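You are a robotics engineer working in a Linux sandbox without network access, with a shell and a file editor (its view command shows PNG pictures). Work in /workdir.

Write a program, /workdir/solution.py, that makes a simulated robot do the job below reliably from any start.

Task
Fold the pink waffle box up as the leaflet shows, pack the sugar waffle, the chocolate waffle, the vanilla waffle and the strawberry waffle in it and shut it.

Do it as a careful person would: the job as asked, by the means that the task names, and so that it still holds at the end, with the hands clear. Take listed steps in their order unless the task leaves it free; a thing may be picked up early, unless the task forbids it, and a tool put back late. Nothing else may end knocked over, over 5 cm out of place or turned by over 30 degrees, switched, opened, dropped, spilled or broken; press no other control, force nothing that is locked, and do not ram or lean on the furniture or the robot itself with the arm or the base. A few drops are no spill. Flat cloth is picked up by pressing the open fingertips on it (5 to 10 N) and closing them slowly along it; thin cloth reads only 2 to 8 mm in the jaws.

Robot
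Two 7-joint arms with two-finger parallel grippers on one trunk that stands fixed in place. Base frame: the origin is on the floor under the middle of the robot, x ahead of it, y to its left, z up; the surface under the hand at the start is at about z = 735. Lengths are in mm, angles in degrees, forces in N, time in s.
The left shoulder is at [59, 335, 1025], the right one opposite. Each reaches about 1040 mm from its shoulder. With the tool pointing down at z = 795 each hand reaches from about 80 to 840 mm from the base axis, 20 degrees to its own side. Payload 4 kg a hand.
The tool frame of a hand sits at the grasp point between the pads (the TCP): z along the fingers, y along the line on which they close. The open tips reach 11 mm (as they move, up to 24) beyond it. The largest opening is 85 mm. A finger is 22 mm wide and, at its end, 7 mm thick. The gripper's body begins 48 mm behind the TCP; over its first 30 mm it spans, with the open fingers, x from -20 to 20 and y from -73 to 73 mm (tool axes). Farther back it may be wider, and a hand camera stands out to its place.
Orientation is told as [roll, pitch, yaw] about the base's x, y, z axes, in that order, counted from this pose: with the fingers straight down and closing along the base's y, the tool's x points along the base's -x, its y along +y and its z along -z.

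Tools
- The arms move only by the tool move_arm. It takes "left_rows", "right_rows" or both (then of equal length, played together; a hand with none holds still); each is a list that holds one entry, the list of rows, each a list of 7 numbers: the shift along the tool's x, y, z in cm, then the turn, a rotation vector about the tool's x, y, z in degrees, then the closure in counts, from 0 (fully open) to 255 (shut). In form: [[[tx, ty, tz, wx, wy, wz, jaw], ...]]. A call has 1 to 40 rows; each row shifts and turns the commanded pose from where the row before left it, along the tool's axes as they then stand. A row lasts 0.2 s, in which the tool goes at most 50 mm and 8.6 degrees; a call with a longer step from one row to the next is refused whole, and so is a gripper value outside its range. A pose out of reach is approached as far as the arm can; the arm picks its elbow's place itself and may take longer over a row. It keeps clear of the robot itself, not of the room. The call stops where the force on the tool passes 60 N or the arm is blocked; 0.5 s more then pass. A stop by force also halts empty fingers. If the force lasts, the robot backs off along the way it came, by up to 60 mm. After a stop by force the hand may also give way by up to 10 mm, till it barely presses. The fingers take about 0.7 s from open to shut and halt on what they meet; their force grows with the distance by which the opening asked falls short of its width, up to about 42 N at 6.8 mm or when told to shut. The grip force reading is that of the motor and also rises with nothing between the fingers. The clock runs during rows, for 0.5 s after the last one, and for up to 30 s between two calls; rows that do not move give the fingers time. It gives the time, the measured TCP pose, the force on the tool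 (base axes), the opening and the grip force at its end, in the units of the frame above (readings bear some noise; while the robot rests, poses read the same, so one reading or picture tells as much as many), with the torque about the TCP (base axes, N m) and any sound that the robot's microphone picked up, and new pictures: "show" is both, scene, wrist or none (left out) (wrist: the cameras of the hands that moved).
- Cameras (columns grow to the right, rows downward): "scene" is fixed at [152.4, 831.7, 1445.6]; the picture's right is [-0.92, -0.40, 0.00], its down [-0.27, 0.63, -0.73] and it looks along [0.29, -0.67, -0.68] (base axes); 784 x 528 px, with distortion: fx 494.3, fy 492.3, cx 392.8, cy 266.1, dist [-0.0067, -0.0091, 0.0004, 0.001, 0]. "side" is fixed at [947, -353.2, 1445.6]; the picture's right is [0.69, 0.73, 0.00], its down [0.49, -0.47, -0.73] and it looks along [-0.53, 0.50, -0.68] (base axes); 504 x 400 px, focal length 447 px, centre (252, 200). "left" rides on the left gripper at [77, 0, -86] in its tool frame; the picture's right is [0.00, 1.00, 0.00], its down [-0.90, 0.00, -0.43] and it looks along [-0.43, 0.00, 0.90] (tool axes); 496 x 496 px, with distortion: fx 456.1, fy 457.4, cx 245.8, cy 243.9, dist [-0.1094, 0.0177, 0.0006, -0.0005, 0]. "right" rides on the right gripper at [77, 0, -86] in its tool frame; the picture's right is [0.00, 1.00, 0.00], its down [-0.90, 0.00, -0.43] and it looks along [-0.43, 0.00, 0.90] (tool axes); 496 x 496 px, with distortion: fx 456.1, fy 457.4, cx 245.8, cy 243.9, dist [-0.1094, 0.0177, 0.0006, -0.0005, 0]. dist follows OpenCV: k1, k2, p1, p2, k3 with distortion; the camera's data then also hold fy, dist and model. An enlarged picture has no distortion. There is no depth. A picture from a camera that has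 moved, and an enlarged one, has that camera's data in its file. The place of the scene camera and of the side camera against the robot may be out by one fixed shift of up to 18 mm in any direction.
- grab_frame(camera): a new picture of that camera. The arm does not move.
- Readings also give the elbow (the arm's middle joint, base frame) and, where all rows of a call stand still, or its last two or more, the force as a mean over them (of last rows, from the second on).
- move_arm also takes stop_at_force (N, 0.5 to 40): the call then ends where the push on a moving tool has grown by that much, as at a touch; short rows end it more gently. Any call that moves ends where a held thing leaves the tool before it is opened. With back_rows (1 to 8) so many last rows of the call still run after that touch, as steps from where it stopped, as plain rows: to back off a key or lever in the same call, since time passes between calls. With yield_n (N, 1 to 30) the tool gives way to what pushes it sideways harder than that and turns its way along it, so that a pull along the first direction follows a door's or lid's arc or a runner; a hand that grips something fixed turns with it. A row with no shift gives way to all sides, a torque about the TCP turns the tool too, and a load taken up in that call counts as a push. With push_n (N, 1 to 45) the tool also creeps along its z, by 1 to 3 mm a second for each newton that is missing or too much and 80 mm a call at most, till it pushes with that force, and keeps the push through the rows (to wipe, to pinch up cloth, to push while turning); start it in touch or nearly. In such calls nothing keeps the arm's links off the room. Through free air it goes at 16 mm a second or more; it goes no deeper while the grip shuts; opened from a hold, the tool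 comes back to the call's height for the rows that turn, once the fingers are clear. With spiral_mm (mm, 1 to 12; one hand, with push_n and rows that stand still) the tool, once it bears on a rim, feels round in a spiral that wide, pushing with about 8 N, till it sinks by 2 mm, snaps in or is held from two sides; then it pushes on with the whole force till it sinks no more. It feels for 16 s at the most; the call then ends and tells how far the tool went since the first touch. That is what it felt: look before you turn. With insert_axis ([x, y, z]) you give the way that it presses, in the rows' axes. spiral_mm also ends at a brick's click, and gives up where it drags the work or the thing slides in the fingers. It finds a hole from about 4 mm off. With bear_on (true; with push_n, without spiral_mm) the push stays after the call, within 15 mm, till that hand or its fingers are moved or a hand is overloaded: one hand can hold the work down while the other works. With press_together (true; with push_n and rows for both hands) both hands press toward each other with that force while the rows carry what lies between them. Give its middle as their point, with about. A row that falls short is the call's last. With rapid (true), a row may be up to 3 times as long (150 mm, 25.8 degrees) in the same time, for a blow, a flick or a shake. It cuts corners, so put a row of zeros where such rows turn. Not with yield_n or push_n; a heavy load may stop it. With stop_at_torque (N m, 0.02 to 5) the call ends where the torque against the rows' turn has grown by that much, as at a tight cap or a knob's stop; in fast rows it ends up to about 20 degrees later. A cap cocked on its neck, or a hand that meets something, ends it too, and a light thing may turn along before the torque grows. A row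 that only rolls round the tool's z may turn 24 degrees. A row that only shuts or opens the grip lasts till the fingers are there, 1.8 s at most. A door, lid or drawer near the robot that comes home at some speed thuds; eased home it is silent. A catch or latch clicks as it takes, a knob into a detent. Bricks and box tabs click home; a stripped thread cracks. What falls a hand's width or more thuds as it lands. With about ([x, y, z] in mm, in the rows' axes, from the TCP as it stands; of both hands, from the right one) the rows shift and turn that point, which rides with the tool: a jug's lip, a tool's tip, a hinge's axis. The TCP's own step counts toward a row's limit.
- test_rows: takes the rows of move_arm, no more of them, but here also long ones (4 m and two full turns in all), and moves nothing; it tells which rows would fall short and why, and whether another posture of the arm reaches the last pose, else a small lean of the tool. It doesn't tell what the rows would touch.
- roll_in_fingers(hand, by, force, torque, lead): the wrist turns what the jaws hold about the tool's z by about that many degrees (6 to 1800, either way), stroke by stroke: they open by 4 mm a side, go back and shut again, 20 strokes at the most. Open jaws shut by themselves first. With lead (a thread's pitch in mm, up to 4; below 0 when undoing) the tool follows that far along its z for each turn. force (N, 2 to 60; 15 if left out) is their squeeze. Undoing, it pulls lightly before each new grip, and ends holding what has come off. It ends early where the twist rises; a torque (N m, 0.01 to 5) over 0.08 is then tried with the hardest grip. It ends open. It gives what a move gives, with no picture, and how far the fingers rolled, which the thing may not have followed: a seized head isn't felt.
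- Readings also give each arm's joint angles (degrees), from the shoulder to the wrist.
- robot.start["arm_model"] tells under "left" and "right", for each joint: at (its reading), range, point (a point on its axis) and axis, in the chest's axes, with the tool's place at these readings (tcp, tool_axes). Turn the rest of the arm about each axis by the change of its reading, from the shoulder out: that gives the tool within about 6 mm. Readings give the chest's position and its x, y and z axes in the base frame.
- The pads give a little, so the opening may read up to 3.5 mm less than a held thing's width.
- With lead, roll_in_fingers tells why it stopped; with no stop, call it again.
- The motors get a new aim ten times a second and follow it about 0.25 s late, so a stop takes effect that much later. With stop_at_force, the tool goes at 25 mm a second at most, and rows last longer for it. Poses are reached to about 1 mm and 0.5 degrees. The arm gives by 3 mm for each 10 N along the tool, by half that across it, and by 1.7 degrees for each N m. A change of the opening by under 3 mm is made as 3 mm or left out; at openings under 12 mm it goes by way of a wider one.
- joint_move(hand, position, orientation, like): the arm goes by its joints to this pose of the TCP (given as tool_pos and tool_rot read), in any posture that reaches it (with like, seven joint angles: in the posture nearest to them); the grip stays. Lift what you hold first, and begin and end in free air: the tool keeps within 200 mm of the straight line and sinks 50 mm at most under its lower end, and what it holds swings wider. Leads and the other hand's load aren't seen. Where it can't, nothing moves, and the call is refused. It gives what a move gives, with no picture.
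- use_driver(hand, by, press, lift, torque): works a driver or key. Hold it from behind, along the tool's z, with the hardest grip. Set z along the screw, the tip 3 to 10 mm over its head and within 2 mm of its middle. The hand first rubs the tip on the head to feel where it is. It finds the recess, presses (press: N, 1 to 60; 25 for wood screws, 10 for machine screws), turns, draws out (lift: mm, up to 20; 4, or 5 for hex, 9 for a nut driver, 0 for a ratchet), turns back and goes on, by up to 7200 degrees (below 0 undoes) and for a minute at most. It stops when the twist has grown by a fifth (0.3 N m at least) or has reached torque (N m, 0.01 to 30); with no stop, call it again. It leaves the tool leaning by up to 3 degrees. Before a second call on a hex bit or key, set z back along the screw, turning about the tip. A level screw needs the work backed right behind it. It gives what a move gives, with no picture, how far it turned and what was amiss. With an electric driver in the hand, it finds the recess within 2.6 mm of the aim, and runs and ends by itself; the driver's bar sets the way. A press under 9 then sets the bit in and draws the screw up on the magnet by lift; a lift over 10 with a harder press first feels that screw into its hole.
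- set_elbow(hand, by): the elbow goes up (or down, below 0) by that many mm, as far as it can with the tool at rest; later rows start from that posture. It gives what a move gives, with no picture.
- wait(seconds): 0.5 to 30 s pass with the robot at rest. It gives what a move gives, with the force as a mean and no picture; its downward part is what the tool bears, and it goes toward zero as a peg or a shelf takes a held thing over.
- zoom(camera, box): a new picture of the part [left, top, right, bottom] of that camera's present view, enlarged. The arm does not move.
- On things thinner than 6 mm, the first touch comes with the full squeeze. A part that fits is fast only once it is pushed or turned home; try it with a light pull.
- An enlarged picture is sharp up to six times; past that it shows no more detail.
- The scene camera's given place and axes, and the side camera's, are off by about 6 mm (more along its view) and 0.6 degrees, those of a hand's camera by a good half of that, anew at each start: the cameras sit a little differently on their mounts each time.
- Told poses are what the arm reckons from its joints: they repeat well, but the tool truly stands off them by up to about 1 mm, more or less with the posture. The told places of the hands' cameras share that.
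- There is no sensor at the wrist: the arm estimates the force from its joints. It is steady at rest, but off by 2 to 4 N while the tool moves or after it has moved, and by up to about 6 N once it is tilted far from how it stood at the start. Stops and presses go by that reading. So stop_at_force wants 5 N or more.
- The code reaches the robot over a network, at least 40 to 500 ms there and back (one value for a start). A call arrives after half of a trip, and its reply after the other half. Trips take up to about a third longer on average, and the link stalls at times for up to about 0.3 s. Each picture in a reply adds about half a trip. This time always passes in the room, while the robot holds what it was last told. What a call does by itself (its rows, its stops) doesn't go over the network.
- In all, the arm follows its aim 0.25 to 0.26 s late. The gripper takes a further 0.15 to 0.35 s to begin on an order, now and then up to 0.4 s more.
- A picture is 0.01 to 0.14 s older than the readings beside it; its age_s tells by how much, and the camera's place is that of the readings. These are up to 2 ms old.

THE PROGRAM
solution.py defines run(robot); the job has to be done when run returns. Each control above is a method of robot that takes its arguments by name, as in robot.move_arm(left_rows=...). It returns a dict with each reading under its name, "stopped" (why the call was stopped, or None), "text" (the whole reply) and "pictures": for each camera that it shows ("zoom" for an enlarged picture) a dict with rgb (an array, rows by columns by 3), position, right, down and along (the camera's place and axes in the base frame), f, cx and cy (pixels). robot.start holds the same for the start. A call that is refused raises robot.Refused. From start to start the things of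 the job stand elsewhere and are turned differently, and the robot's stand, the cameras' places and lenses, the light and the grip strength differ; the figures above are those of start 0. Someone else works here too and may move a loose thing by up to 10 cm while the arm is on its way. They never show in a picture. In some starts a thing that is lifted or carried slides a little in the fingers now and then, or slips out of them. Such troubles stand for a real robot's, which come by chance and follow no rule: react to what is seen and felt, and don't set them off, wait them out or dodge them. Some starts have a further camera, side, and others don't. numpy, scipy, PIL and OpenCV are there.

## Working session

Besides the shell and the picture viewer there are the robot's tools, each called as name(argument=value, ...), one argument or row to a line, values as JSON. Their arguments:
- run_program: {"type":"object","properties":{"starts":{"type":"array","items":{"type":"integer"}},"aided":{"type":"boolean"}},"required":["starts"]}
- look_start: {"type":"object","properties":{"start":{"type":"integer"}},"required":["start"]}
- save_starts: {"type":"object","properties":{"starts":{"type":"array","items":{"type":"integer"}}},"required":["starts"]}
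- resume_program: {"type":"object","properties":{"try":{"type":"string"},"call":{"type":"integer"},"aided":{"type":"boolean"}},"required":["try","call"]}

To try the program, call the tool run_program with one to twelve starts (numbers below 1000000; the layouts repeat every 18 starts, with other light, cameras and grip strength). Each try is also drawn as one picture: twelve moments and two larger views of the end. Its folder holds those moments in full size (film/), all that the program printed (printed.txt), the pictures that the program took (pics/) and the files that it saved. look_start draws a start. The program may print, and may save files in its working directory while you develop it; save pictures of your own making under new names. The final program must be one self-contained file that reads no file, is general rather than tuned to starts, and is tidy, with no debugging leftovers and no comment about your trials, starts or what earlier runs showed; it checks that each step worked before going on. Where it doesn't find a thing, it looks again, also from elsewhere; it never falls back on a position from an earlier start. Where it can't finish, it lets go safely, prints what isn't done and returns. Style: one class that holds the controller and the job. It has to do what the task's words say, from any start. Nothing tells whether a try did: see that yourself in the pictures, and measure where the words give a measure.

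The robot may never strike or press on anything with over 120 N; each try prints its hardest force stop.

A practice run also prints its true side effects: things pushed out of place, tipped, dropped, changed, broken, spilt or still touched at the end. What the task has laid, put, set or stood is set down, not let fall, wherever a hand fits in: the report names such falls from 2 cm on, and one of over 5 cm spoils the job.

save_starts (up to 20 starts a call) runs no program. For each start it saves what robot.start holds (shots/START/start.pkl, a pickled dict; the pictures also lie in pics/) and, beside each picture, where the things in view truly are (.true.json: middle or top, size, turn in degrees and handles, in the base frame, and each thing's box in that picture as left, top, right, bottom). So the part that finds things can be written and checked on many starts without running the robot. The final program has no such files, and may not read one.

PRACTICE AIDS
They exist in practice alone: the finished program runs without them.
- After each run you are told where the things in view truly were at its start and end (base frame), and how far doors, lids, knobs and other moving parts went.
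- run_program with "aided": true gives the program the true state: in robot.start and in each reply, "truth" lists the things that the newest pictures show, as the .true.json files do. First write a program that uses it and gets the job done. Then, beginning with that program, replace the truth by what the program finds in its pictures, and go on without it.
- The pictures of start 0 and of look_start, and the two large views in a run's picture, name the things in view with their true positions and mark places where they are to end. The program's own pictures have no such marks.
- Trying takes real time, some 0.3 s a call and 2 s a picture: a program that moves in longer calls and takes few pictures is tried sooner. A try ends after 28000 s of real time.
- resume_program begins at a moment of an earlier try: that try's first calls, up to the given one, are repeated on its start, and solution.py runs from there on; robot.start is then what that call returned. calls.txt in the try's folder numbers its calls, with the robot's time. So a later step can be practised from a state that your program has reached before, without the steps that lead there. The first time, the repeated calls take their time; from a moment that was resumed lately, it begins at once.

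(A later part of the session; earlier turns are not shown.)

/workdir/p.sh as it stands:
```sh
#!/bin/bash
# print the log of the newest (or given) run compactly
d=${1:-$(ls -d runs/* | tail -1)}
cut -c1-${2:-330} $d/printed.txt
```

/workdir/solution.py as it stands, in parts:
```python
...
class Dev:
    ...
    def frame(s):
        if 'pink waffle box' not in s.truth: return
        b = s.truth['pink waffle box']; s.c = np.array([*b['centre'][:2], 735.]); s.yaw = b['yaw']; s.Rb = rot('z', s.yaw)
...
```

View /workdir/view/a.png

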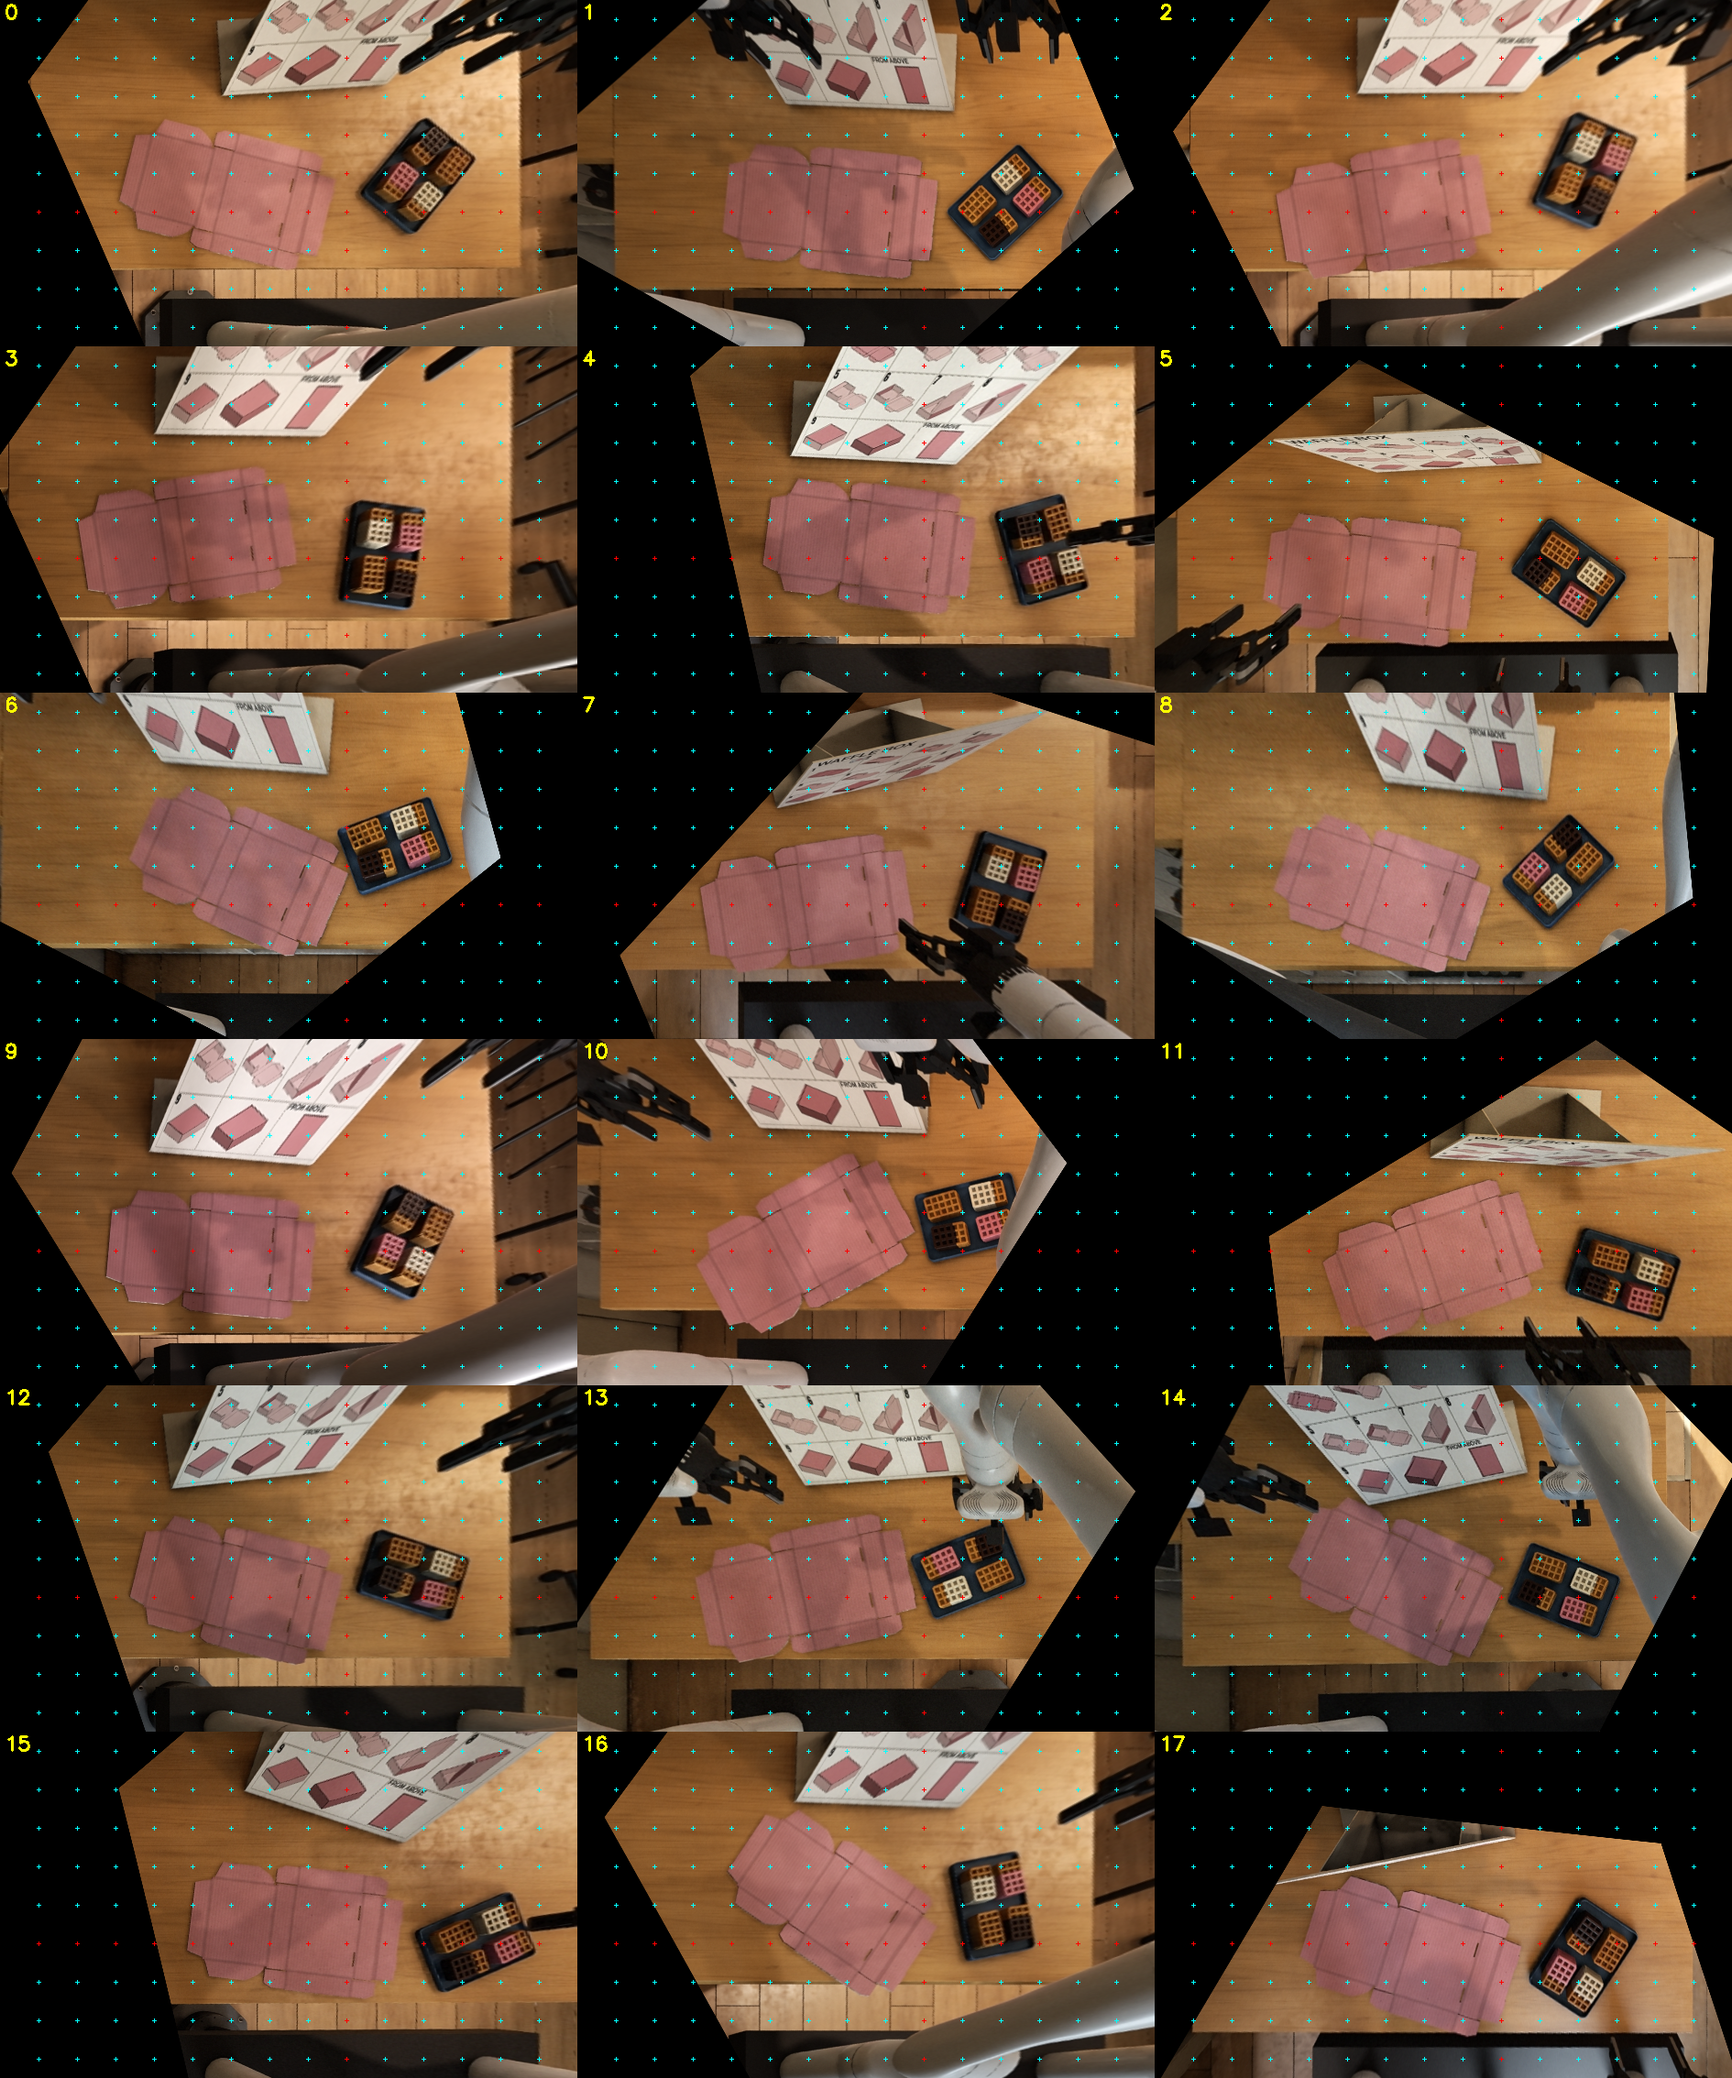

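```bash
mkdir -p /workdir/src; cd /workdir; cat > src/a_head.py <<'EOF'
"""Folds a roll-front waffle box from its flat blank, packs four waffles in it and shuts it.

Box frame: origin on the table under the middle of the box's floor, y from the front wall to the lid,
x across, z up. Lengths are in mm, angles in degrees, forces in N.
"""
import cv2
import numpy as np
from scipy.optimize import least_squares
from scipy.spatial.transform import Rotation

LEFT, RIGHT = "left", "right"
UP = np.array([0.0, 0.0, 1.0])
TOOL_DOWN = np.diag([-1.0, 1.0, -1.0])

# The blank, measured between the middles of its creases.
CARD = 2.0
HALF_X, HALF_Y = 106.3, 85.5
WALL = 48.5
EAR_Y, EAR = 82.7, 56.0
RIM, INNER = 5.7, 45.5
LID, LID_HALF_X, WING, FLAP = 160.5, 102.0, 38.5, 40.0
LID_Y = HALF_Y + WALL

# The gripper.
FULL_OPENING = 85.0
PAD_HALF_WIDTH, PAD_THICKNESS = 11.0, 6.5
GIVE_SIDEWAYS, GIVE_DOWN = 0.7, 0.3


class Trouble(Exception):
    """A step could not be done."""


def sin(angle):
    return np.sin(np.radians(angle))


def cos(angle):
    return np.cos(np.radians(angle))


def turn(axis, angle):
    """The matrix of a turn about an axis."""
    return Rotation.from_rotvec(np.radians(angle) * np.asarray(axis, float)).as_matrix()


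def wrap(angle, period=360.0):
    return (angle + period / 2) % period - period / 2


def attitude(yaw, lean_x=0.0, lean_y=0.0):
    """Tool axes for fingers that point down, with the wrist leaning toward +x and +y."""
    return turn([-lean_y, lean_x, 0.0], 1.0) @ turn(UP, yaw) @ TOOL_DOWN


def attitude_of(axes):
    """The yaw and the two leans that give these tool axes."""
    back = -axes[:, 2]
    lean = np.degrees(np.arccos(np.clip(back[2], -1, 1))) * back[:2] / max(np.hypot(*back[:2]), 1e-9)
    upright = turn([lean[1], -lean[0], 0.0], 1.0) @ axes @ TOOL_DOWN
    return np.array([np.degrees(np.arctan2(upright[1, 0], upright[0, 0])), *lean])


def tip_reach(opening):
    """How far the fingertips stand beyond the TCP."""
    return 23.7 - 0.94 * (56.96 - np.sqrt(57.15 ** 2 - (opening / 2 - 4.7) ** 2))


EOF
cat > src/b_arm.py <<'EOF'
class WaffleBoxJob:
    """The controller of the two arms and the job that they do."""

    def __init__(self, robot):
        self.robot = robot
        self.reading = robot.start
        self.arms = robot.start["arm_model"]
        self.aim = {hand: self.pose(hand) for hand in (LEFT, RIGHT)}
        self.opening = {hand: FULL_OPENING for hand in (LEFT, RIGHT)}
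        self.table = 735.0
        self.box = np.zeros(3)

    # ---------------------------------------------------------------- arms

    def pose(self, hand):
        """The measured TCP and tool axes."""
        angles = Rotation.from_euler("xyz", self.reading[hand + "_tool_rot"], degrees=True)
        return np.array(self.reading[hand + "_tool_pos"], float), angles.as_matrix() @ TOOL_DOWN

    def force(self, hand):
        return np.array(self.reading[hand + "_wrist_force"], float)

    def joints(self, hand):
        return np.array(self.reading[hand + "_joint angles"], float)

    def kinematics(self, hand, joints):
        """The TCP, the tool axes, and each joint's point and axis at these joint angles."""
        arm = self.arms[hand]
        axes = np.array(self.reading["chest axes"], float).T
        shift = np.array(self.reading["chest position"], float)
        points, directions = [], []
        steps = Rotation.from_rotvec(np.radians(joints - arm["at"])[:, None] * np.array(arm["axis"])).as_matrix()
        for point, axis, step in zip(arm["point"], arm["axis"], steps):
            points.append(axes @ point + shift)
            directions.append(axes @ axis)
            axes = axes @ step
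            shift = points[-1] - axes @ point
        return axes @ arm["tcp"] + shift, axes @ np.array(arm["tool_axes"]).T, np.array(points), np.array(directions)

    def follow(self, hand, poses, joints=None):
        """The joint angles with which the arm would go through these poses, ignoring its limits."""
        joints = self.joints(hand) if joints is None else joints
        result = []
        for place, axes in poses:
            for _ in range(3):
                tcp, now, points, directions = self.kinematics(hand, joints)
                error = np.r_[(place - tcp) / 300, Rotation.from_matrix(axes @ now.T).as_rotvec()]
                jacobian = np.vstack([np.cross(directions, tcp - points).T / 300, directions.T])
                joints = joints + np.degrees(jacobian.T @ np.linalg.solve(jacobian @ jacobian.T + 1e-3 * np.eye(6), error))
            result.append(joints)
        return np.array(result)

    def move(self, hand, way, step=45.0, swing=8.0, **options):
        """Goes straight through the waypoints (TCP, axes[, opening]); a repeated one waits for a row."""
        place, axes = self.aim[hand]
        rows = []
        for goal, goal_axes, *opening in way:
            self.opening[hand] = opening[0] if opening else self.opening[hand]
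            jaw = int(round(255 * (1 - self.opening[hand] / FULL_OPENING)))
            rotation = Rotation.from_matrix(axes.T @ goal_axes).as_rotvec(degrees=True)
            count = int(max(1, np.ceil(np.linalg.norm(goal - place) / step), np.ceil(np.linalg.norm(rotation) / swing)))
            for i in range(count):
                shift = (axes @ turn(rotation, i / count)).T @ (goal - place) / count
                rows.append([*map(float, shift / 10), *map(float, rotation / count), jaw])
            place, axes = goal, goal_axes
        self.aim[hand] = place, axes
        for first in range(0, len(rows), 40):
            self.reading = self.robot.move_arm(**{hand + "_rows": [rows[first:first + 40]]}, **options)
            if self.reading["stopped"] or "out of reach" in self.reading["text"]:
                self.aim[hand] = self.pose(hand)
                return False
        return True

    def shift(self, hand, by, step=45.0, **options):
        place, axes = self.aim[hand]
        return self.move(hand, [(place + by, axes)], step, **options)

    def rest(self, seconds):
        self.reading = self.robot.wait(seconds=seconds)

    def travel(self, hand, goal, goal_axes, opening=None, height=130.0):
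        """Rises to this height over the table, crosses over, turning the way the wrist allows, and comes down."""
        place, axes = self.aim[hand]
        level = self.table + height
        start = np.array([place[0], place[1], max(place[2], level)])
        end = np.array([goal[0], goal[1], max(goal[2], level)])
        first, last = attitude_of(axes), attitude_of(goal_axes)
        limits = np.array(self.arms[hand]["range"])
        short = wrap(last[0] - first[0])
        ways = []
        for swing in (short, short - np.copysign(360, short)):
            change = np.r_[swing, last[1:] - first[1:]]
            count = int(max(np.linalg.norm(end - start) / 44, np.linalg.norm(change) / 7.8)) + 1
            way = [(start + t * (end - start), attitude(*(first + t * change))) for t in np.linspace(0, 1, count + 1)]
            joints = self.follow(hand, way + [(goal, goal_axes)])[-1]
            ways.append((min(limits[6, 1] - abs(joints[6]), 25.0), way))
        way = max(ways, key=lambda entry: entry[0])[1]
        opening = self.opening[hand] if opening is None else opening
        way = [way[0]] + [(*pose, opening) for pose in way[1:] + [(goal, goal_axes)]]
        if not self.move(hand, way):
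            raise Trouble(f"the {hand} hand did not get to its place")
        self.aim[hand] = self.pose(hand)

    # ---------------------------------------------------------------- box frame

    def at(self, x, y, z):
        """A point of the box frame in the base frame."""
        return np.array([*self.box[:2], self.table]) + turn(UP, self.box[2]) @ [x, y, z]

    def axes(self, yaw, lean_x=0.0, lean_y=0.0):
        """An attitude that is told in the box frame."""
        return turn(UP, self.box[2]) @ attitude(yaw, lean_x, lean_y)

    @staticmethod
    def tip_at(point, axes, opening):
        """The TCP pose that puts the middle between the fingertips over a point, their lowest corner at its height."""
        drop = PAD_HALF_WIDTH * abs(axes[2, 0]) + (opening / 2 + PAD_THICKNESS) * abs(axes[2, 1])
        return point + drop * UP - tip_reach(opening) * axes[:, 2], axes

    def hold(self, hand, x, y, axes, push=24.0, opening=70.0, height=130.0):
        """Presses the card on the table with both fingertips."""
        self.travel(hand, *self.tip_at(self.at(x, y, CARD + 6), axes, opening), opening, height)
        free = self.force(hand)
        self.shift(hand, -UP * (6 + push * GIVE_DOWN), step=3.0)
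        felt = self.force(hand) - free
        self.shift(hand, [*(GIVE_SIDEWAYS * felt[:2]), np.clip(felt[2] - push, -12, 12) * GIVE_DOWN], step=3.0)

    def lift_off(self, hand):
        """Takes a hand that presses straight off the card."""
        place, axes = self.pose(hand)
        self.move(hand, [(place, axes), (place + 10 * UP, axes)], step=5.0)

    def drag(self, hand, goal):
        """Slides the box to a new pose (x, y, yaw) with a hand that presses on it."""
        place, axes = self.aim[hand]
        origin = self.at(0, 0, 0)
        change = np.r_[goal[:2] - self.box[:2], 0.0]
        swing = wrap(goal[2] - self.box[2])
        way = [(origin + t * change + turn(UP, t * swing) @ (place - origin), turn(UP, t * swing) @ axes)
               for t in np.linspace(0, 1, 2 + int(max(np.linalg.norm(change) / 14, abs(swing) / 3)))]
        self.move(hand, way)
        self.box = np.array(goal, float)

EOF
cat > src/d_fold.py <<'EOF'
    # ---------------------------------------------------------------- folding

    def flap_poses(self, hinge, outward, yaw, opening):
        """Gives a function for the poses of a hand that works on a flap with the sides of its two fingers.

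        Its arguments: how far the fingers' near sides stand out from the crease, the height of their tips,
        by how much the first finger is higher than the second, and by how much it is nearer to the crease.
        """
        outward = turn(UP, self.box[2]) @ [*outward, 0.0]
        along = np.cross(UP, outward)
        span = opening + PAD_THICKNESS

        def pose(out, height, higher=0.0, nearer=0.0):
            axes = turn(outward, np.degrees(higher / span)) @ turn(UP, np.degrees(nearer / span)) @ self.axes(yaw)
            point = self.at(*hinge, height) + outward * (out + PAD_HALF_WIDTH)
            return point - tip_reach(opening) * axes[:, 2], axes

        return pose, outward, along

    def catch_edge(self, hand, pose, outward, length, opening, push=9.0, height=130.0):
        """Gets the fingers' sides behind the edge of a flap that lies flat on the table.

        One finger bears on the edge and lifts it by friction; then the other, still down on the table,
        takes the edge over well above its tip. Gives the table's height, the edge's distance from the
        crease, and the rows of that handover.
        """
        lead = 5.0
        self.travel(hand, *pose(length + 10, 5.0, -0.8, lead), opening, height)
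        free = self.force(hand)
        self.move(hand, [pose(length + 10, -5.0, -0.8, lead)], step=2.5, stop_at_force=6.0)
        floor = self.pose(hand)[0][2] - pose(length + 10, 0.0, -0.8, lead)[0][2] - 0.4
        out = length + lead / 2 - push * GIVE_SIDEWAYS
        self.move(hand, [pose(length + 8, floor, -0.8, lead), pose(out, floor, -0.8, lead)], step=2.5)
        for _ in range(2):
            missing = push - (self.force(hand) - free) @ outward
            if abs(missing) < 2.0:
                break
            out -= np.clip(missing * GIVE_SIDEWAYS, -4, 4)
            self.move(hand, [pose(out, floor, -0.8, lead)], step=2.5)
        way = [pose(out - 0.4 * t, floor + 3.5 * t, -0.8 + 7 * t, lead) for t in np.linspace(0.25, 1, 4)]
        way += [pose(out - 0.4, floor + 3.5, 6.2, lead * t) for t in np.linspace(0.5, -1, 4)]
        way += [pose(out - 1.0 - 0.5 * t, floor + 3.5 + 2.5 * t, 6.2 * (1 - t), -lead) for t in np.linspace(0.33, 1, 3)]
        return floor, out - lead / 2 + push * GIVE_SIDEWAYS, way

    def fold_flap(self, hand, hinge, outward, length, angle, yaw, opening=70.0, dwell=7.0):
        """Folds a flat flap over to this angle and keeps it there till the crease has set."""
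        pose, outward, _ = self.flap_poses(hinge, outward, yaw, opening)
        floor, edge, way = self.catch_edge(hand, pose, outward, length, opening)
        overlap = 9.0
        for a in np.arange(25.0, 86.0, 6.0):
            squeeze = np.interp(a, [25, 45, 85], [6.5, 5.0, 1.0])
            way.append(pose(length * cos(a) + (edge - length) - squeeze, floor + length * sin(a) - overlap))
        radius = length - overlap - 2
        over = [pose(radius * cos(a) + (edge - length) - 1.0 * sin(a), floor + 1 + radius * sin(a) + 0.5 * cos(a))
                for a in np.linspace(92, angle, 2 + int((angle - 92) / 8))]
        self.move(hand, way + over)
        self.rest(dwell)
        self.move(hand, over[::-2] + [pose(18.0, floor + radius), pose(18.0, floor + length + 12)])

    def fold_ear(self, hand, side, end, axes, angle=145.0, dwell=5.0):
        """Swings the ear at this side and end of the standing side wall inward with the shut fingers."""
        def pose(a, gap=0.0):
            along, normal = np.array([-side * sin(a), end * cos(a), 0]), np.array([side * cos(a), end * sin(a), 0])
            facing = axes.T @ turn(UP, self.box[2]) @ normal
            body = PAD_HALF_WIDTH * abs(facing[0]) + PAD_THICKNESS * abs(facing[1])
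            centre = np.array([side * (HALF_X + 2), end * EAR_Y, 12.0]) + 34 * along + (body + gap) * normal
            return self.tip_at(self.at(*centre), axes, 0.0)

        self.travel(hand, *pose(0.0, 22.0), 0.0, height=95.0)
        arc = [pose(a) for a in np.linspace(0, angle, 13)]
        self.move(hand, arc)
        self.rest(dwell)
        self.move(hand, arc[-2:5:-2] + [pose(65.0, 5.0)])

    def raise_front(self, hand):
        """Stands the front wall up and creases its rim and inner wall over toward the inside."""
        length, opening = WALL + RIM + INNER, 60.0
        pose, outward, _ = self.flap_poses((0, -HALF_Y), (0, -1), -90.0, opening)
        floor, edge, way = self.catch_edge(hand, pose, outward, length, opening, push=8.0)
        for a in np.arange(11.0, 88.0, 4.0):
            radius = np.interp(a, [10, 30], [length - 1, length - 4])
            squeeze = np.interp(a, [10, 45, 85], [5.5, 4.0, 1.0])
            overlap = np.interp(a, [10, 50, 85], [9.0, 10.0, 14.0])
            way.append(pose(radius * cos(a) + (edge - length) - squeeze, floor + radius * sin(a) - overlap))
        over = [pose(-3 - 33 * cos(a), floor + WALL + 1.5 + 33 * sin(a)) for a in np.linspace(90, -15, 10)]
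        self.move(hand, way + over)
        self.rest(7.0)
        self.move(hand, over[-2:1:-2] + [pose(0.0, 110.0)])

EOF
cat > src/dev.py <<'EOF'

# ======================================================================== development only
np.set_printoptions(precision=1, suppress=True, linewidth=220)
PIV = {'right side': (106.3, 0), 'left side': (-106.3, 0), 'back wall': (0, 85.5), 'front wall': (0, -85.5)}
class Spy:
    def __init__(s, robot, arm_model):
        s.r = robot; s.start = dict(robot.start); s.start.setdefault('arm_model', arm_model); s.Refused = robot.Refused; s.job = None; s.n = CALL0; s.truth = {}
    def __getattr__(s, name):
        f = getattr(s.r, name)
        def call(**k):
            r = f(**k); s.n += 1; j = s.job
            if r.get('truth'): s.truth = {x['name'].replace('pink waffle box ', ''): x for x in r['truth']}
            if name in ('move_arm', 'joint_move', 'set_elbow'):
                for h in (LEFT, RIGHT):
                    if h + '_rows' in k or k.get('hand') == h:
                        Rb = turn(UP, j.box[2]); p = np.array(r[h + '_tool_pos'])
                        R = Rotation.from_euler('xyz', r[h + '_tool_rot'], degrees=True).as_matrix() @ TOOL_DOWN
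                        tip = Rb.T @ (p + tip_reach(min(85, r[h + '_width'])) * R[:, 2] - j.at(0, 0, 0))
                        print(f"#{s.n} {r['clock']:.0f}s {h[0]} tip", tip, 'lag', Rb.T @ (j.aim[h][0] - p), 'att', attitude_of(Rb.T @ R), 'F', Rb.T @ r[h + '_wrist_force'], f"w{r[h + '_width']} g{r[h + '_gripper_force']}", 'q', np.round(r[h + '_joint angles']).astype(int), (r['stopped'] or '')[:70] if 'as much as' not in (r['stopped'] or '') else 'touch')
                        LOG.append(dict(n=s.n, hand=h, rows=k.get(h + '_rows'), q=r[h + '_joint angles'], p=r[h + '_tool_pos'], rot=r[h + '_tool_rot'], F=r[h + '_wrist_force'], stopped=r['stopped'], clock=r['clock']))
            if name not in ('grab_frame', 'zoom'):
                for l in r['text'].split('\n'):
                    if l.split(':')[0] not in r and 'allow a turn' not in l and 'as much as' not in l: print('     >', l[:300])
            return r
        return call
LOG = []
class Dev(WaffleBoxJob):
    def true_box(s):
        T = s.robot.truth; b = T.get('pink waffle box')
        if not b: return None
        A = [(0, 0)]; P = [b['centre'][:2]]
        for k, v in PIV.items():
            if k in T: A.append(v); P.append(T[k]['pivot'][:2])
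        A = np.array(A, float); P = np.array(P, float)
        f = lambda x: np.r_[(A @ turn(UP, x[2])[:2, :2].T + x[:2] - P).ravel(), x[2] - b['yaw']]
        return least_squares(f, [*b['centre'][:2], b['yaw']]).x
    def report(s, tag=''):
        T = s.robot.truth; b = T.get('pink waffle box'); t = s.true_box()
        print(f'== {tag} #{s.robot.n} box', t, 'est-true', None if t is None else s.box - t, 'tilt', b and b['tilt'], {k: v['now'] for k, v in T.items() if abs(v.get('now', 0)) > .4})
    def peek(s, tag='', cam='side', take=True):
        if cam not in CAMS: cam = 'scene'
        s.robot.grab_frame(camera=cam); s.report(tag)
        if take and s.true_box() is not None: s.box = s.true_box()
    def mark(s, name):
        st = {k: v for k, v in s.__dict__.items() if k not in ('robot', 'reading')}
        import pickle; pickle.dump(dict(state=st, n=s.robot.n, reading={k: v for k, v in s.reading.items() if k not in ('pictures', 'truth', 'scene', 'side', 'left', 'right')}), open(f'mark_{name}.pkl', 'wb'))
        print(f'@@ MARK {name} call {s.robot.n} clock {s.reading["clock"]}')
def run(robot):
    import json, pickle, base64
    global CALL0, CAMS
    saved = pickle.loads(base64.b64decode(STATE)) if STATE else None
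    CALL0 = saved['n'] if saved else 0
    CAMS = ['left', 'right', 'scene', 'side']
    spy = Spy(robot, saved and saved['state']['arms'])
    if saved: spy.start = {**saved['reading'], **spy.start}
    j = Dev(spy); spy.job = j
    if saved: j.__dict__.update(saved['state'])
    try:
        script(j)
    except Trouble as e:
        print('TROUBLE', e)
    finally:
        json.dump(LOG, open('log.json', 'w'))
EOF
cat > build.py <<'EOF'
import sys, glob, base64, pickle
# usage: build.py script.py [run_dir mark]
parts = sorted(glob.glob('src/[a-z]_*.py'))
txt = ''.join(open(p).read() for p in parts if not p.endswith('z_run.py'))
state = None
if len(sys.argv) > 2:
    raw = open(glob.glob(f'runs/{sys.argv[2]}*')[0] + f'/mark_{sys.argv[3]}.pkl', 'rb').read()
    state = base64.b64encode(raw).decode(); print('resume at call', pickle.loads(raw)['n'])
txt += open('src/dev.py').read() + f'\nSTATE = {state!r}\n' + open(sys.argv[1]).read()
open('solution.py', 'w').write(txt); compile(txt, 'solution.py', 'exec')
EOF
cat > exp.py <<'EOF'
def script(j):
    j.peek('start', 'scene')
    j.hold(LEFT, 20, 0, j.axes(0), push=10)
    j.drag(LEFT, np.array([410, 190, 0.]))
    j.lift_off(LEFT)
    j.travel(LEFT, *j.tip_at(j.at(170, 30, 100), j.axes(0), 70))
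    j.peek('dragged')
    j.hold(RIGHT, -70, 0, j.axes(0, -15))
    j.peek('held')
    j.fold_flap(LEFT, (HALF_X, 0), (1, 0), WALL, 132, 0)
    j.peek('far wall'); j.mark('far')
    j.lift_off(RIGHT)
    j.travel(RIGHT, *j.tip_at(j.at(-175, -20, 60), j.axes(0), 70), height=60)
    j.hold(LEFT, 65, -10, j.axes(0, 15), height=80)
    j.peek('held')
    j.fold_flap(RIGHT, (-HALF_X, -10), (-1, 0), WALL, 132, 0)
    j.peek('near wall'); j.mark('near')
EOF
python3 build.py exp.py
```

```text
(no output)
```

run_program(
  starts=[1],
  aided=true,
)

```text
start 1: the program ran to its end; ended at 69 s after 36 calls; force stops 0; side effects: waffle box is still touched; picture: runs/014_start1/film.png
truly, at the start (base frame, mm): pink waffle box middle [380.0, 149.0, 736.0], turned -6.0 degrees; sugar waffle middle [392.0, -152.0, 749.0], turned 135.0 degrees; pink waffle box inside top [380.0, 150.0, 737.0], turned -6.0 degrees; chocolate waffle middle [336.0, -204.0, 749.0], turned 130.0 degrees; vanilla waffle middle [470.0, -235.0, 749.0], turned 132.0 degrees; strawberry waffle middle [415.0, -287.0, 749.0], turned 136.0 degrees; pink waffle box right side middle [510.0, 136.0, 736.0], turned to 0.0 degrees (shut 90.0, open 0.0); waffle box leaflet middle [738.0, 118.0, 868.0], turned -92.0 degrees; pink waffle box right front ear middle [498.0, 24.0, 736.0], turned to -0.0 degrees (shut 90.0, open 0.0); pink waffle box right back ear middle [521.0, 244.0, 736.0], turned to 0.0 degrees (shut 90.0, open 0.0); pink waffle box front wall middle [368.0, 39.0, 736.0], turned to -0.0 degrees (shut 90.0, open 0.0); pink waffle box wall top middle [366.0, 13.0, 736.0], turned to -0.0 degrees (shut 90.0, open 0.0); pink waffle box back wall middle [391.0, 258.0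, 736.0], turned to -0.0 degrees (shut 90.0, open 0.0); pink waffle box inner wall middle [363.0, -14.0, 736.0], turned to -0.0 degrees (shut 90.0, open 0.0); pink waffle box right lid wing middle [523.0, 354.0, 736.0], turned to 0.0 degrees (shut 90.0, open 0.0); waffle tray middle [403.0, -219.0, 741.0], turned 43.0 degrees
truly, at the end (base frame, mm): pink waffle box middle [410.0, 177.0, 736.0], turned -2.0 degrees; pink waffle box inside top [411.0, 178.0, 737.0], turned -2.0 degrees; chocolate waffle middle [336.0, -204.0, 749.0], turned 130.0 degrees; vanilla waffle middle [470.0, -235.0, 749.0], turned 132.0 degrees; strawberry waffle middle [415.0, -287.0, 749.0], turned 136.0 degrees; pink waffle box left side middle [280.0, 181.0, 737.0], turned to 0.6 degrees (shut 90.0, open 0.0); pink waffle box right side middle [541.0, 173.0, 737.0], turned to 1.1 degrees (shut 90.0, open 0.0); pink waffle box front wall middle [407.0, 67.0, 736.0], turned to 0.0 degrees (shut 90.0, open 0.0); pink waffle box left front ear middle [277.0, 69.0, 737.0], turned to 0.0 degrees (shut 90.0, open 0.0); pink waffle box right front ear middle [537.0, 61.0, 737.0], turned to 0.0 degrees (shut 90.0, open 0.0); pink waffle box back wall middle [414.0, 287.0, 736.0], turned to 0.0 degrees (shut 90.0, open 0.0); pink waffle box wall top middle [406.0, 40.0, 736.0], turned to -0.0 degrees (shut 90.0, open 0.0); pink waffle box left back ear middle [283.0, 290.0, 737.0], turned to 0.0 degrees (shut 90.0, open 0.0); pink waffle box right back ear middle [544.0, 282.0, 737.0], turned to 0.0 degrees (shut 90.0, open 0.0); pink waffle box inner wall middle [406.0, 13.0, 736.0], turned to -0.0 degrees (shut 90.0, open 0.0); pink waffle box lid middle [417.0, 392.0, 736.0], turned to -0.0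 degrees (shut 90.0, open 0.0)
truly, parts that move: pink waffle box right side turns from 90 (shut) to 0 (open) degrees: 0 at the start, 0 to 1.2 on the way, 1.1 at the end; pink waffle box right front ear turns from 90 (shut) to 0 (open) degrees: -0 at the start, -0 to -0 on the way, 0 at the end; pink waffle box right back ear turns from 90 (shut) to 0 (open) degrees: 0 at the start, 0 to 0 on the way, 0 at the end; pink waffle box front wall turns from 90 (shut) to 0 (open) degrees: -0 at the start, -0 to -0 on the way, 0 at the end; pink waffle box wall top turns from 90 (shut) to 0 (open) degrees: -0 at the start, -0 to -0 on the way, -0 at the end; pink waffle box back wall turns from 90 (shut) to 0 (open) degrees: -0 at the start, -0 to -0 on the way, 0 at the end; pink waffle box inner wall turns from 90 (shut) to 0 (open) degrees: -0 at the start, -0 to -0 on the way, -0 at the end; pink waffle box right lid wing turns from 90 (shut) to 0 (open) degrees: 0 at the start, 0 to 0 on the way, 0 at the end
 53 -26  88  28  45 139] 
#17 23s l tip [156.7   0.7   0.9] lag [-1.  -0.7 -0.8] att [ 3.8 -0.   0.7] F [ 3.  -0.5  0.7] w70.3 g0.2 q [  2  53 -26  89  28  44 139] 
#18 30s l tip [84.6  0.2 28. ] lag [ 0.6 -0.3  0.6] att [ 0.4 -0.   0.2] F [ 1.1  0.2 -0.5] w70.3 g0.2 q [  2  44 -27 103  30  40 136] 
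#20 39s l tip [134.7   0.3  60.3] lag [ 0.6 -0.4  0.3] att [ 0.4 -0.   0.2] F [-1.4 -0.8  0.1] w70.3 g0.0 q [  0  46 -30  92  28  50 141] 
== far wall #21 box [392.  176.6  -2.5] est-true [13.2 -0.8  0.3] tilt 0 {'right side': 1.2}
@@ MARK far call 21 clock 38.9
#22 41s r tip [-55.4   2.1  26.1] lag [ -2.   -2.5 -10.2] att [ -0.  -15.    0.1] F [-0.2  0.8 -2.1] w70.3 g0.1 q [ 46  60 -45  82  63  62  67] 
#23 42s r tip [-173.6  -17.3   70.5] lag [ -1.4  -2.7 -10.4] att [ 0.1 -0.1 -0.1] F [ 0.4  0.4 -0.9] w70.3 g0.1 q [ 43  56 -56  87  50  64  68] 
#24 44s l tip [65.4 -9.9 10.2] lag [-0.3 -0.1  0.7] att [ 0.2 15.   0.1] F [-1.6 -0.9  0.2] w70.3 g0.2 q [  1  53 -31  92  23  56 143] 
#25 45s l tip [ 64.7 -10.6   5. ] lag [ 0.9  0.7 -7.4] att [ 0.2 14.7 -0.2] F [-3.6  0.  16.6] w72.5 g6.4 q [  2  54 -30  93  23  55 142] 
#26 47s l tip [ 64.7 -10.2   4.9] lag [-0.4  0.9 -9.6] att [ 0.2 14.5  0. ] F [-2.7 -0.9 21. ] w72.5 g7.9 q [  1  53 -30  93  23  55 142] 
== held #27 box [392.2 176.6  -2.4] est-true [-0.2  0.  -0.1] tilt 0 {'right side': 1.2}
#28 48s r tip [-176.    -9.7    5. ] lag [ 0.2 -0.3  0.1] att [ 3.7 -0.2 -0.5] F [-0.   0.8 -0.1] w70.3 g0.1 q [ 45  62 -52  88  56  58  68] 
#29 50s r tip [-176.6   -9.7    1.1] lag [ 0.8 -0.4 -6. ] att [ 3.7 -0.2 -0.3] F [-0.6 -0.2  0.9] w70.3 g0.6 q [ 45  62 -52  88  56  58  68] touch
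#30 52s r tip [-164.3  -10.8    1.2] lag [ 2.2  0.7 -0.5] att [ 3.5  0.3 -0.5] F [-5.7 -0.2  2. ] w70.3 g1.0 q [ 44  63 -52  88  55  57  69] 
#31 53s r tip [-161.9  -10.8    1.3] lag [ 2.1  0.7 -0.6] att [ 3.5  0.4 -0.5] F [-5.8 -0.   2.1] w70.3 g0.7 q [ 44  63 -52  88  55  58  70] 
#32 54s r tip [-160.2  -10.7    1.2] lag [ 2.7  0.6 -0.4] att [ 3.5  0.4 -0.5] F [-6.  -0.8  2.3] w70.8 g1.2 q [ 43  63 -52  88  55  58  70] 
#33 60s r tip [-86.3 -10.9  28.2] lag [-0.6  1.   1. ] att [-0.1  0.3 -0.4] F [-1.  -0.2 -0.4] w70.3 g0.1 q [ 38  62 -52  81  52  62  78] 
#35 69s r tip [-134.7  -10.6   60.2] lag [-0.6  0.7  0.9] att [-0.   0.2 -0.4] F [ 0.8  1.  -2.3] w70.0 g0.0 q [ 40  58 -55  84  50  64  73] 
== near wall #36 box [410.4 176.8  -1.7] est-true [-18.2  -0.2  -0.7] tilt 0 {'left side': 0.6, 'right side': 1.1}
@@ MARK near call 36 clock 69.3
```

```bash
cd /workdir; ./p.sh "" 220 | head -22; ls runs/014*
```

```text
== start #1 box [379.6 148.9  -5.8] est-true [-379.6 -148.9    5.8] tilt 0 {}
#2 2s l tip [19.3 -0.1  7.8] lag [0.7 0.1 0.3] att [ 0.1  0.1 -0.1] F [-0.3 -0.2  0.5] w70.3 g0.1 q [ 13  41 -22 118  31  27 128] 
#3 4s l tip [19.5 -0.2  2.7] lag [-0.1  0.2 -3.8] att [ 0.1 -0.1 -0.1] F [-2.2 -0.9  7.4] w70.8 g2.1 q [ 14  41 -21 118  32  26 127] 
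#4 4s l tip [19.4 -0.4  2.7] lag [-1.4 -0.1 -4.5] att [ 0.1 -0.2 -0.2] F [-0.3 -0.6  9.4] w71.2 g3.0 q [ 14  41 -21 118  32  26 127] 
#5 6s l tip [44.1 43.1  2.3] lag [-0.   1.9 -4.1] att [5.2 0.  0.6] F [-3.5 -3.  12. ] w71.5 g3.7 q [  5  42 -22 116  31  27 130] 
#6 7s l tip [18.4 -3.3 11.9] lag [-0.6  0.6  0.1] att [-0.6 -0.1  0.7] F [-0.6 -0.1  0.7] w70.3 g0.1 q [  4  41 -23 116  31  29 131] stopped in row 3 (left hand): the held thing left the tool; the comman
#7 9s l tip [170.6  30.4 100. ] lag [-0.6 -0.4  0.1] att [-0.1 -0.1  0. ] F [-0.4 -0.6 -0.4] w70.3 g0.0 q [ -5  45 -29  84  24  58 150] 
== dragged #8 box [405.2 175.6  -2.4] est-true [ 4.8 14.4  2.4] tilt 0 {}
#9 13s r tip [-70.7  -1.1  10.9] lag [0.8 1.1 0. ] att [ -0.2 -15.1   0.1] F [-0.1  0.8  0.5] w70.3 g0.0 q [ 46  61 -44  84  64  61  65] 
#10 15s r tip [-70.7   0.2   5.6] lag [-0.1 -1.3 -7.5] att [ -0.3 -15.1   0.2] F [-1.9 -1.2 12.9] w71.5 g4.7 q [ 47  61 -44  84  64  60  65] 
#11 16s r tip [-70.7   0.1   5.6] lag [ -1.4  -2.6 -10.7] att [ -0.3 -15.2   0.2] F [-1.2 -1.3 17. ] w72.5 g6.1 q [ 47  61 -44  84  65  60  64] 
== held #12 box [405.2 175.8  -2.2] est-true [-0.  -0.2 -0.1] tilt 0 {}
#13 18s l tip [174.7  -0.3   4.9] lag [1.1 0.3 0.2] att [3.6 0.1 0.5] F [-1.6 -0.9  0.7] w70.3 g0.0 q [  2  54 -26  84  28  48 141] 
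#14 20s l tip [176.2  -0.2   0.5] lag [-0.4  0.3 -5.4] att [3.7 0.1 0.4] F [-1.2 -0.   1.6] w70.3 g0.1 q [  2  55 -26  84  28  47 140] touch
#15 21s l tip [162.9   1.    0.8] lag [-0.9 -1.  -0.7] att [3.8 0.1 0.7] F [2.7 0.2 1.5] w70.3 g0.6 q [  2  53 -26  88  28  45 139] 
#16 22s l tip [159.6   0.5   0.9] lag [-0.9 -0.5 -0.8] att [ 3.8 -0.   0.7] F [3.1 0.4 1.1] w70.3 g0.6 q [  2  53 -26  88  28  45 139] 
#17 23s l tip [156.7   0.7   0.9] lag [-1.  -0.7 -0.8] att [ 3.8 -0.   0.7] F [ 3.  -0.5  0.7] w70.3 g0.2 q [  2  53 -26  89  28  44 139] 
#18 30s l tip [84.6  0.2 28. ] lag [ 0.6 -0.3  0.6] att [ 0.4 -0.   0.2] F [ 1.1  0.2 -0.5] w70.3 g0.2 q [  2  44 -27 103  30  40 136] 
#20 39s l tip [134.7   0.3  60.3] lag [ 0.6 -0.4  0.3] att [ 0.4 -0.   0.2] F [-1.4 -0.8  0.1] w70.3 g0.0 q [  0  46 -30  92  28  50 141] 
== far wall #21 box [392.  176.6  -2.5] est-true [13.2 -0.8  0.3] tilt 0 {'right side': 1.2}
@@ MARK far call 21 clock 38.9
#22 41s r tip [-55.4   2.1  26.1] lag [ -2.   -2.5 -10.2] att [ -0.  -15.    0.1] F [-0.2  0.8 -2.1] w70.3 g0.1 q [ 46  60 -45  82  63  62  67] 
calls.txt
film
film.png
log.json
mark_far.pkl
mark_near.pkl
pics
printed.txt
solution.py
```

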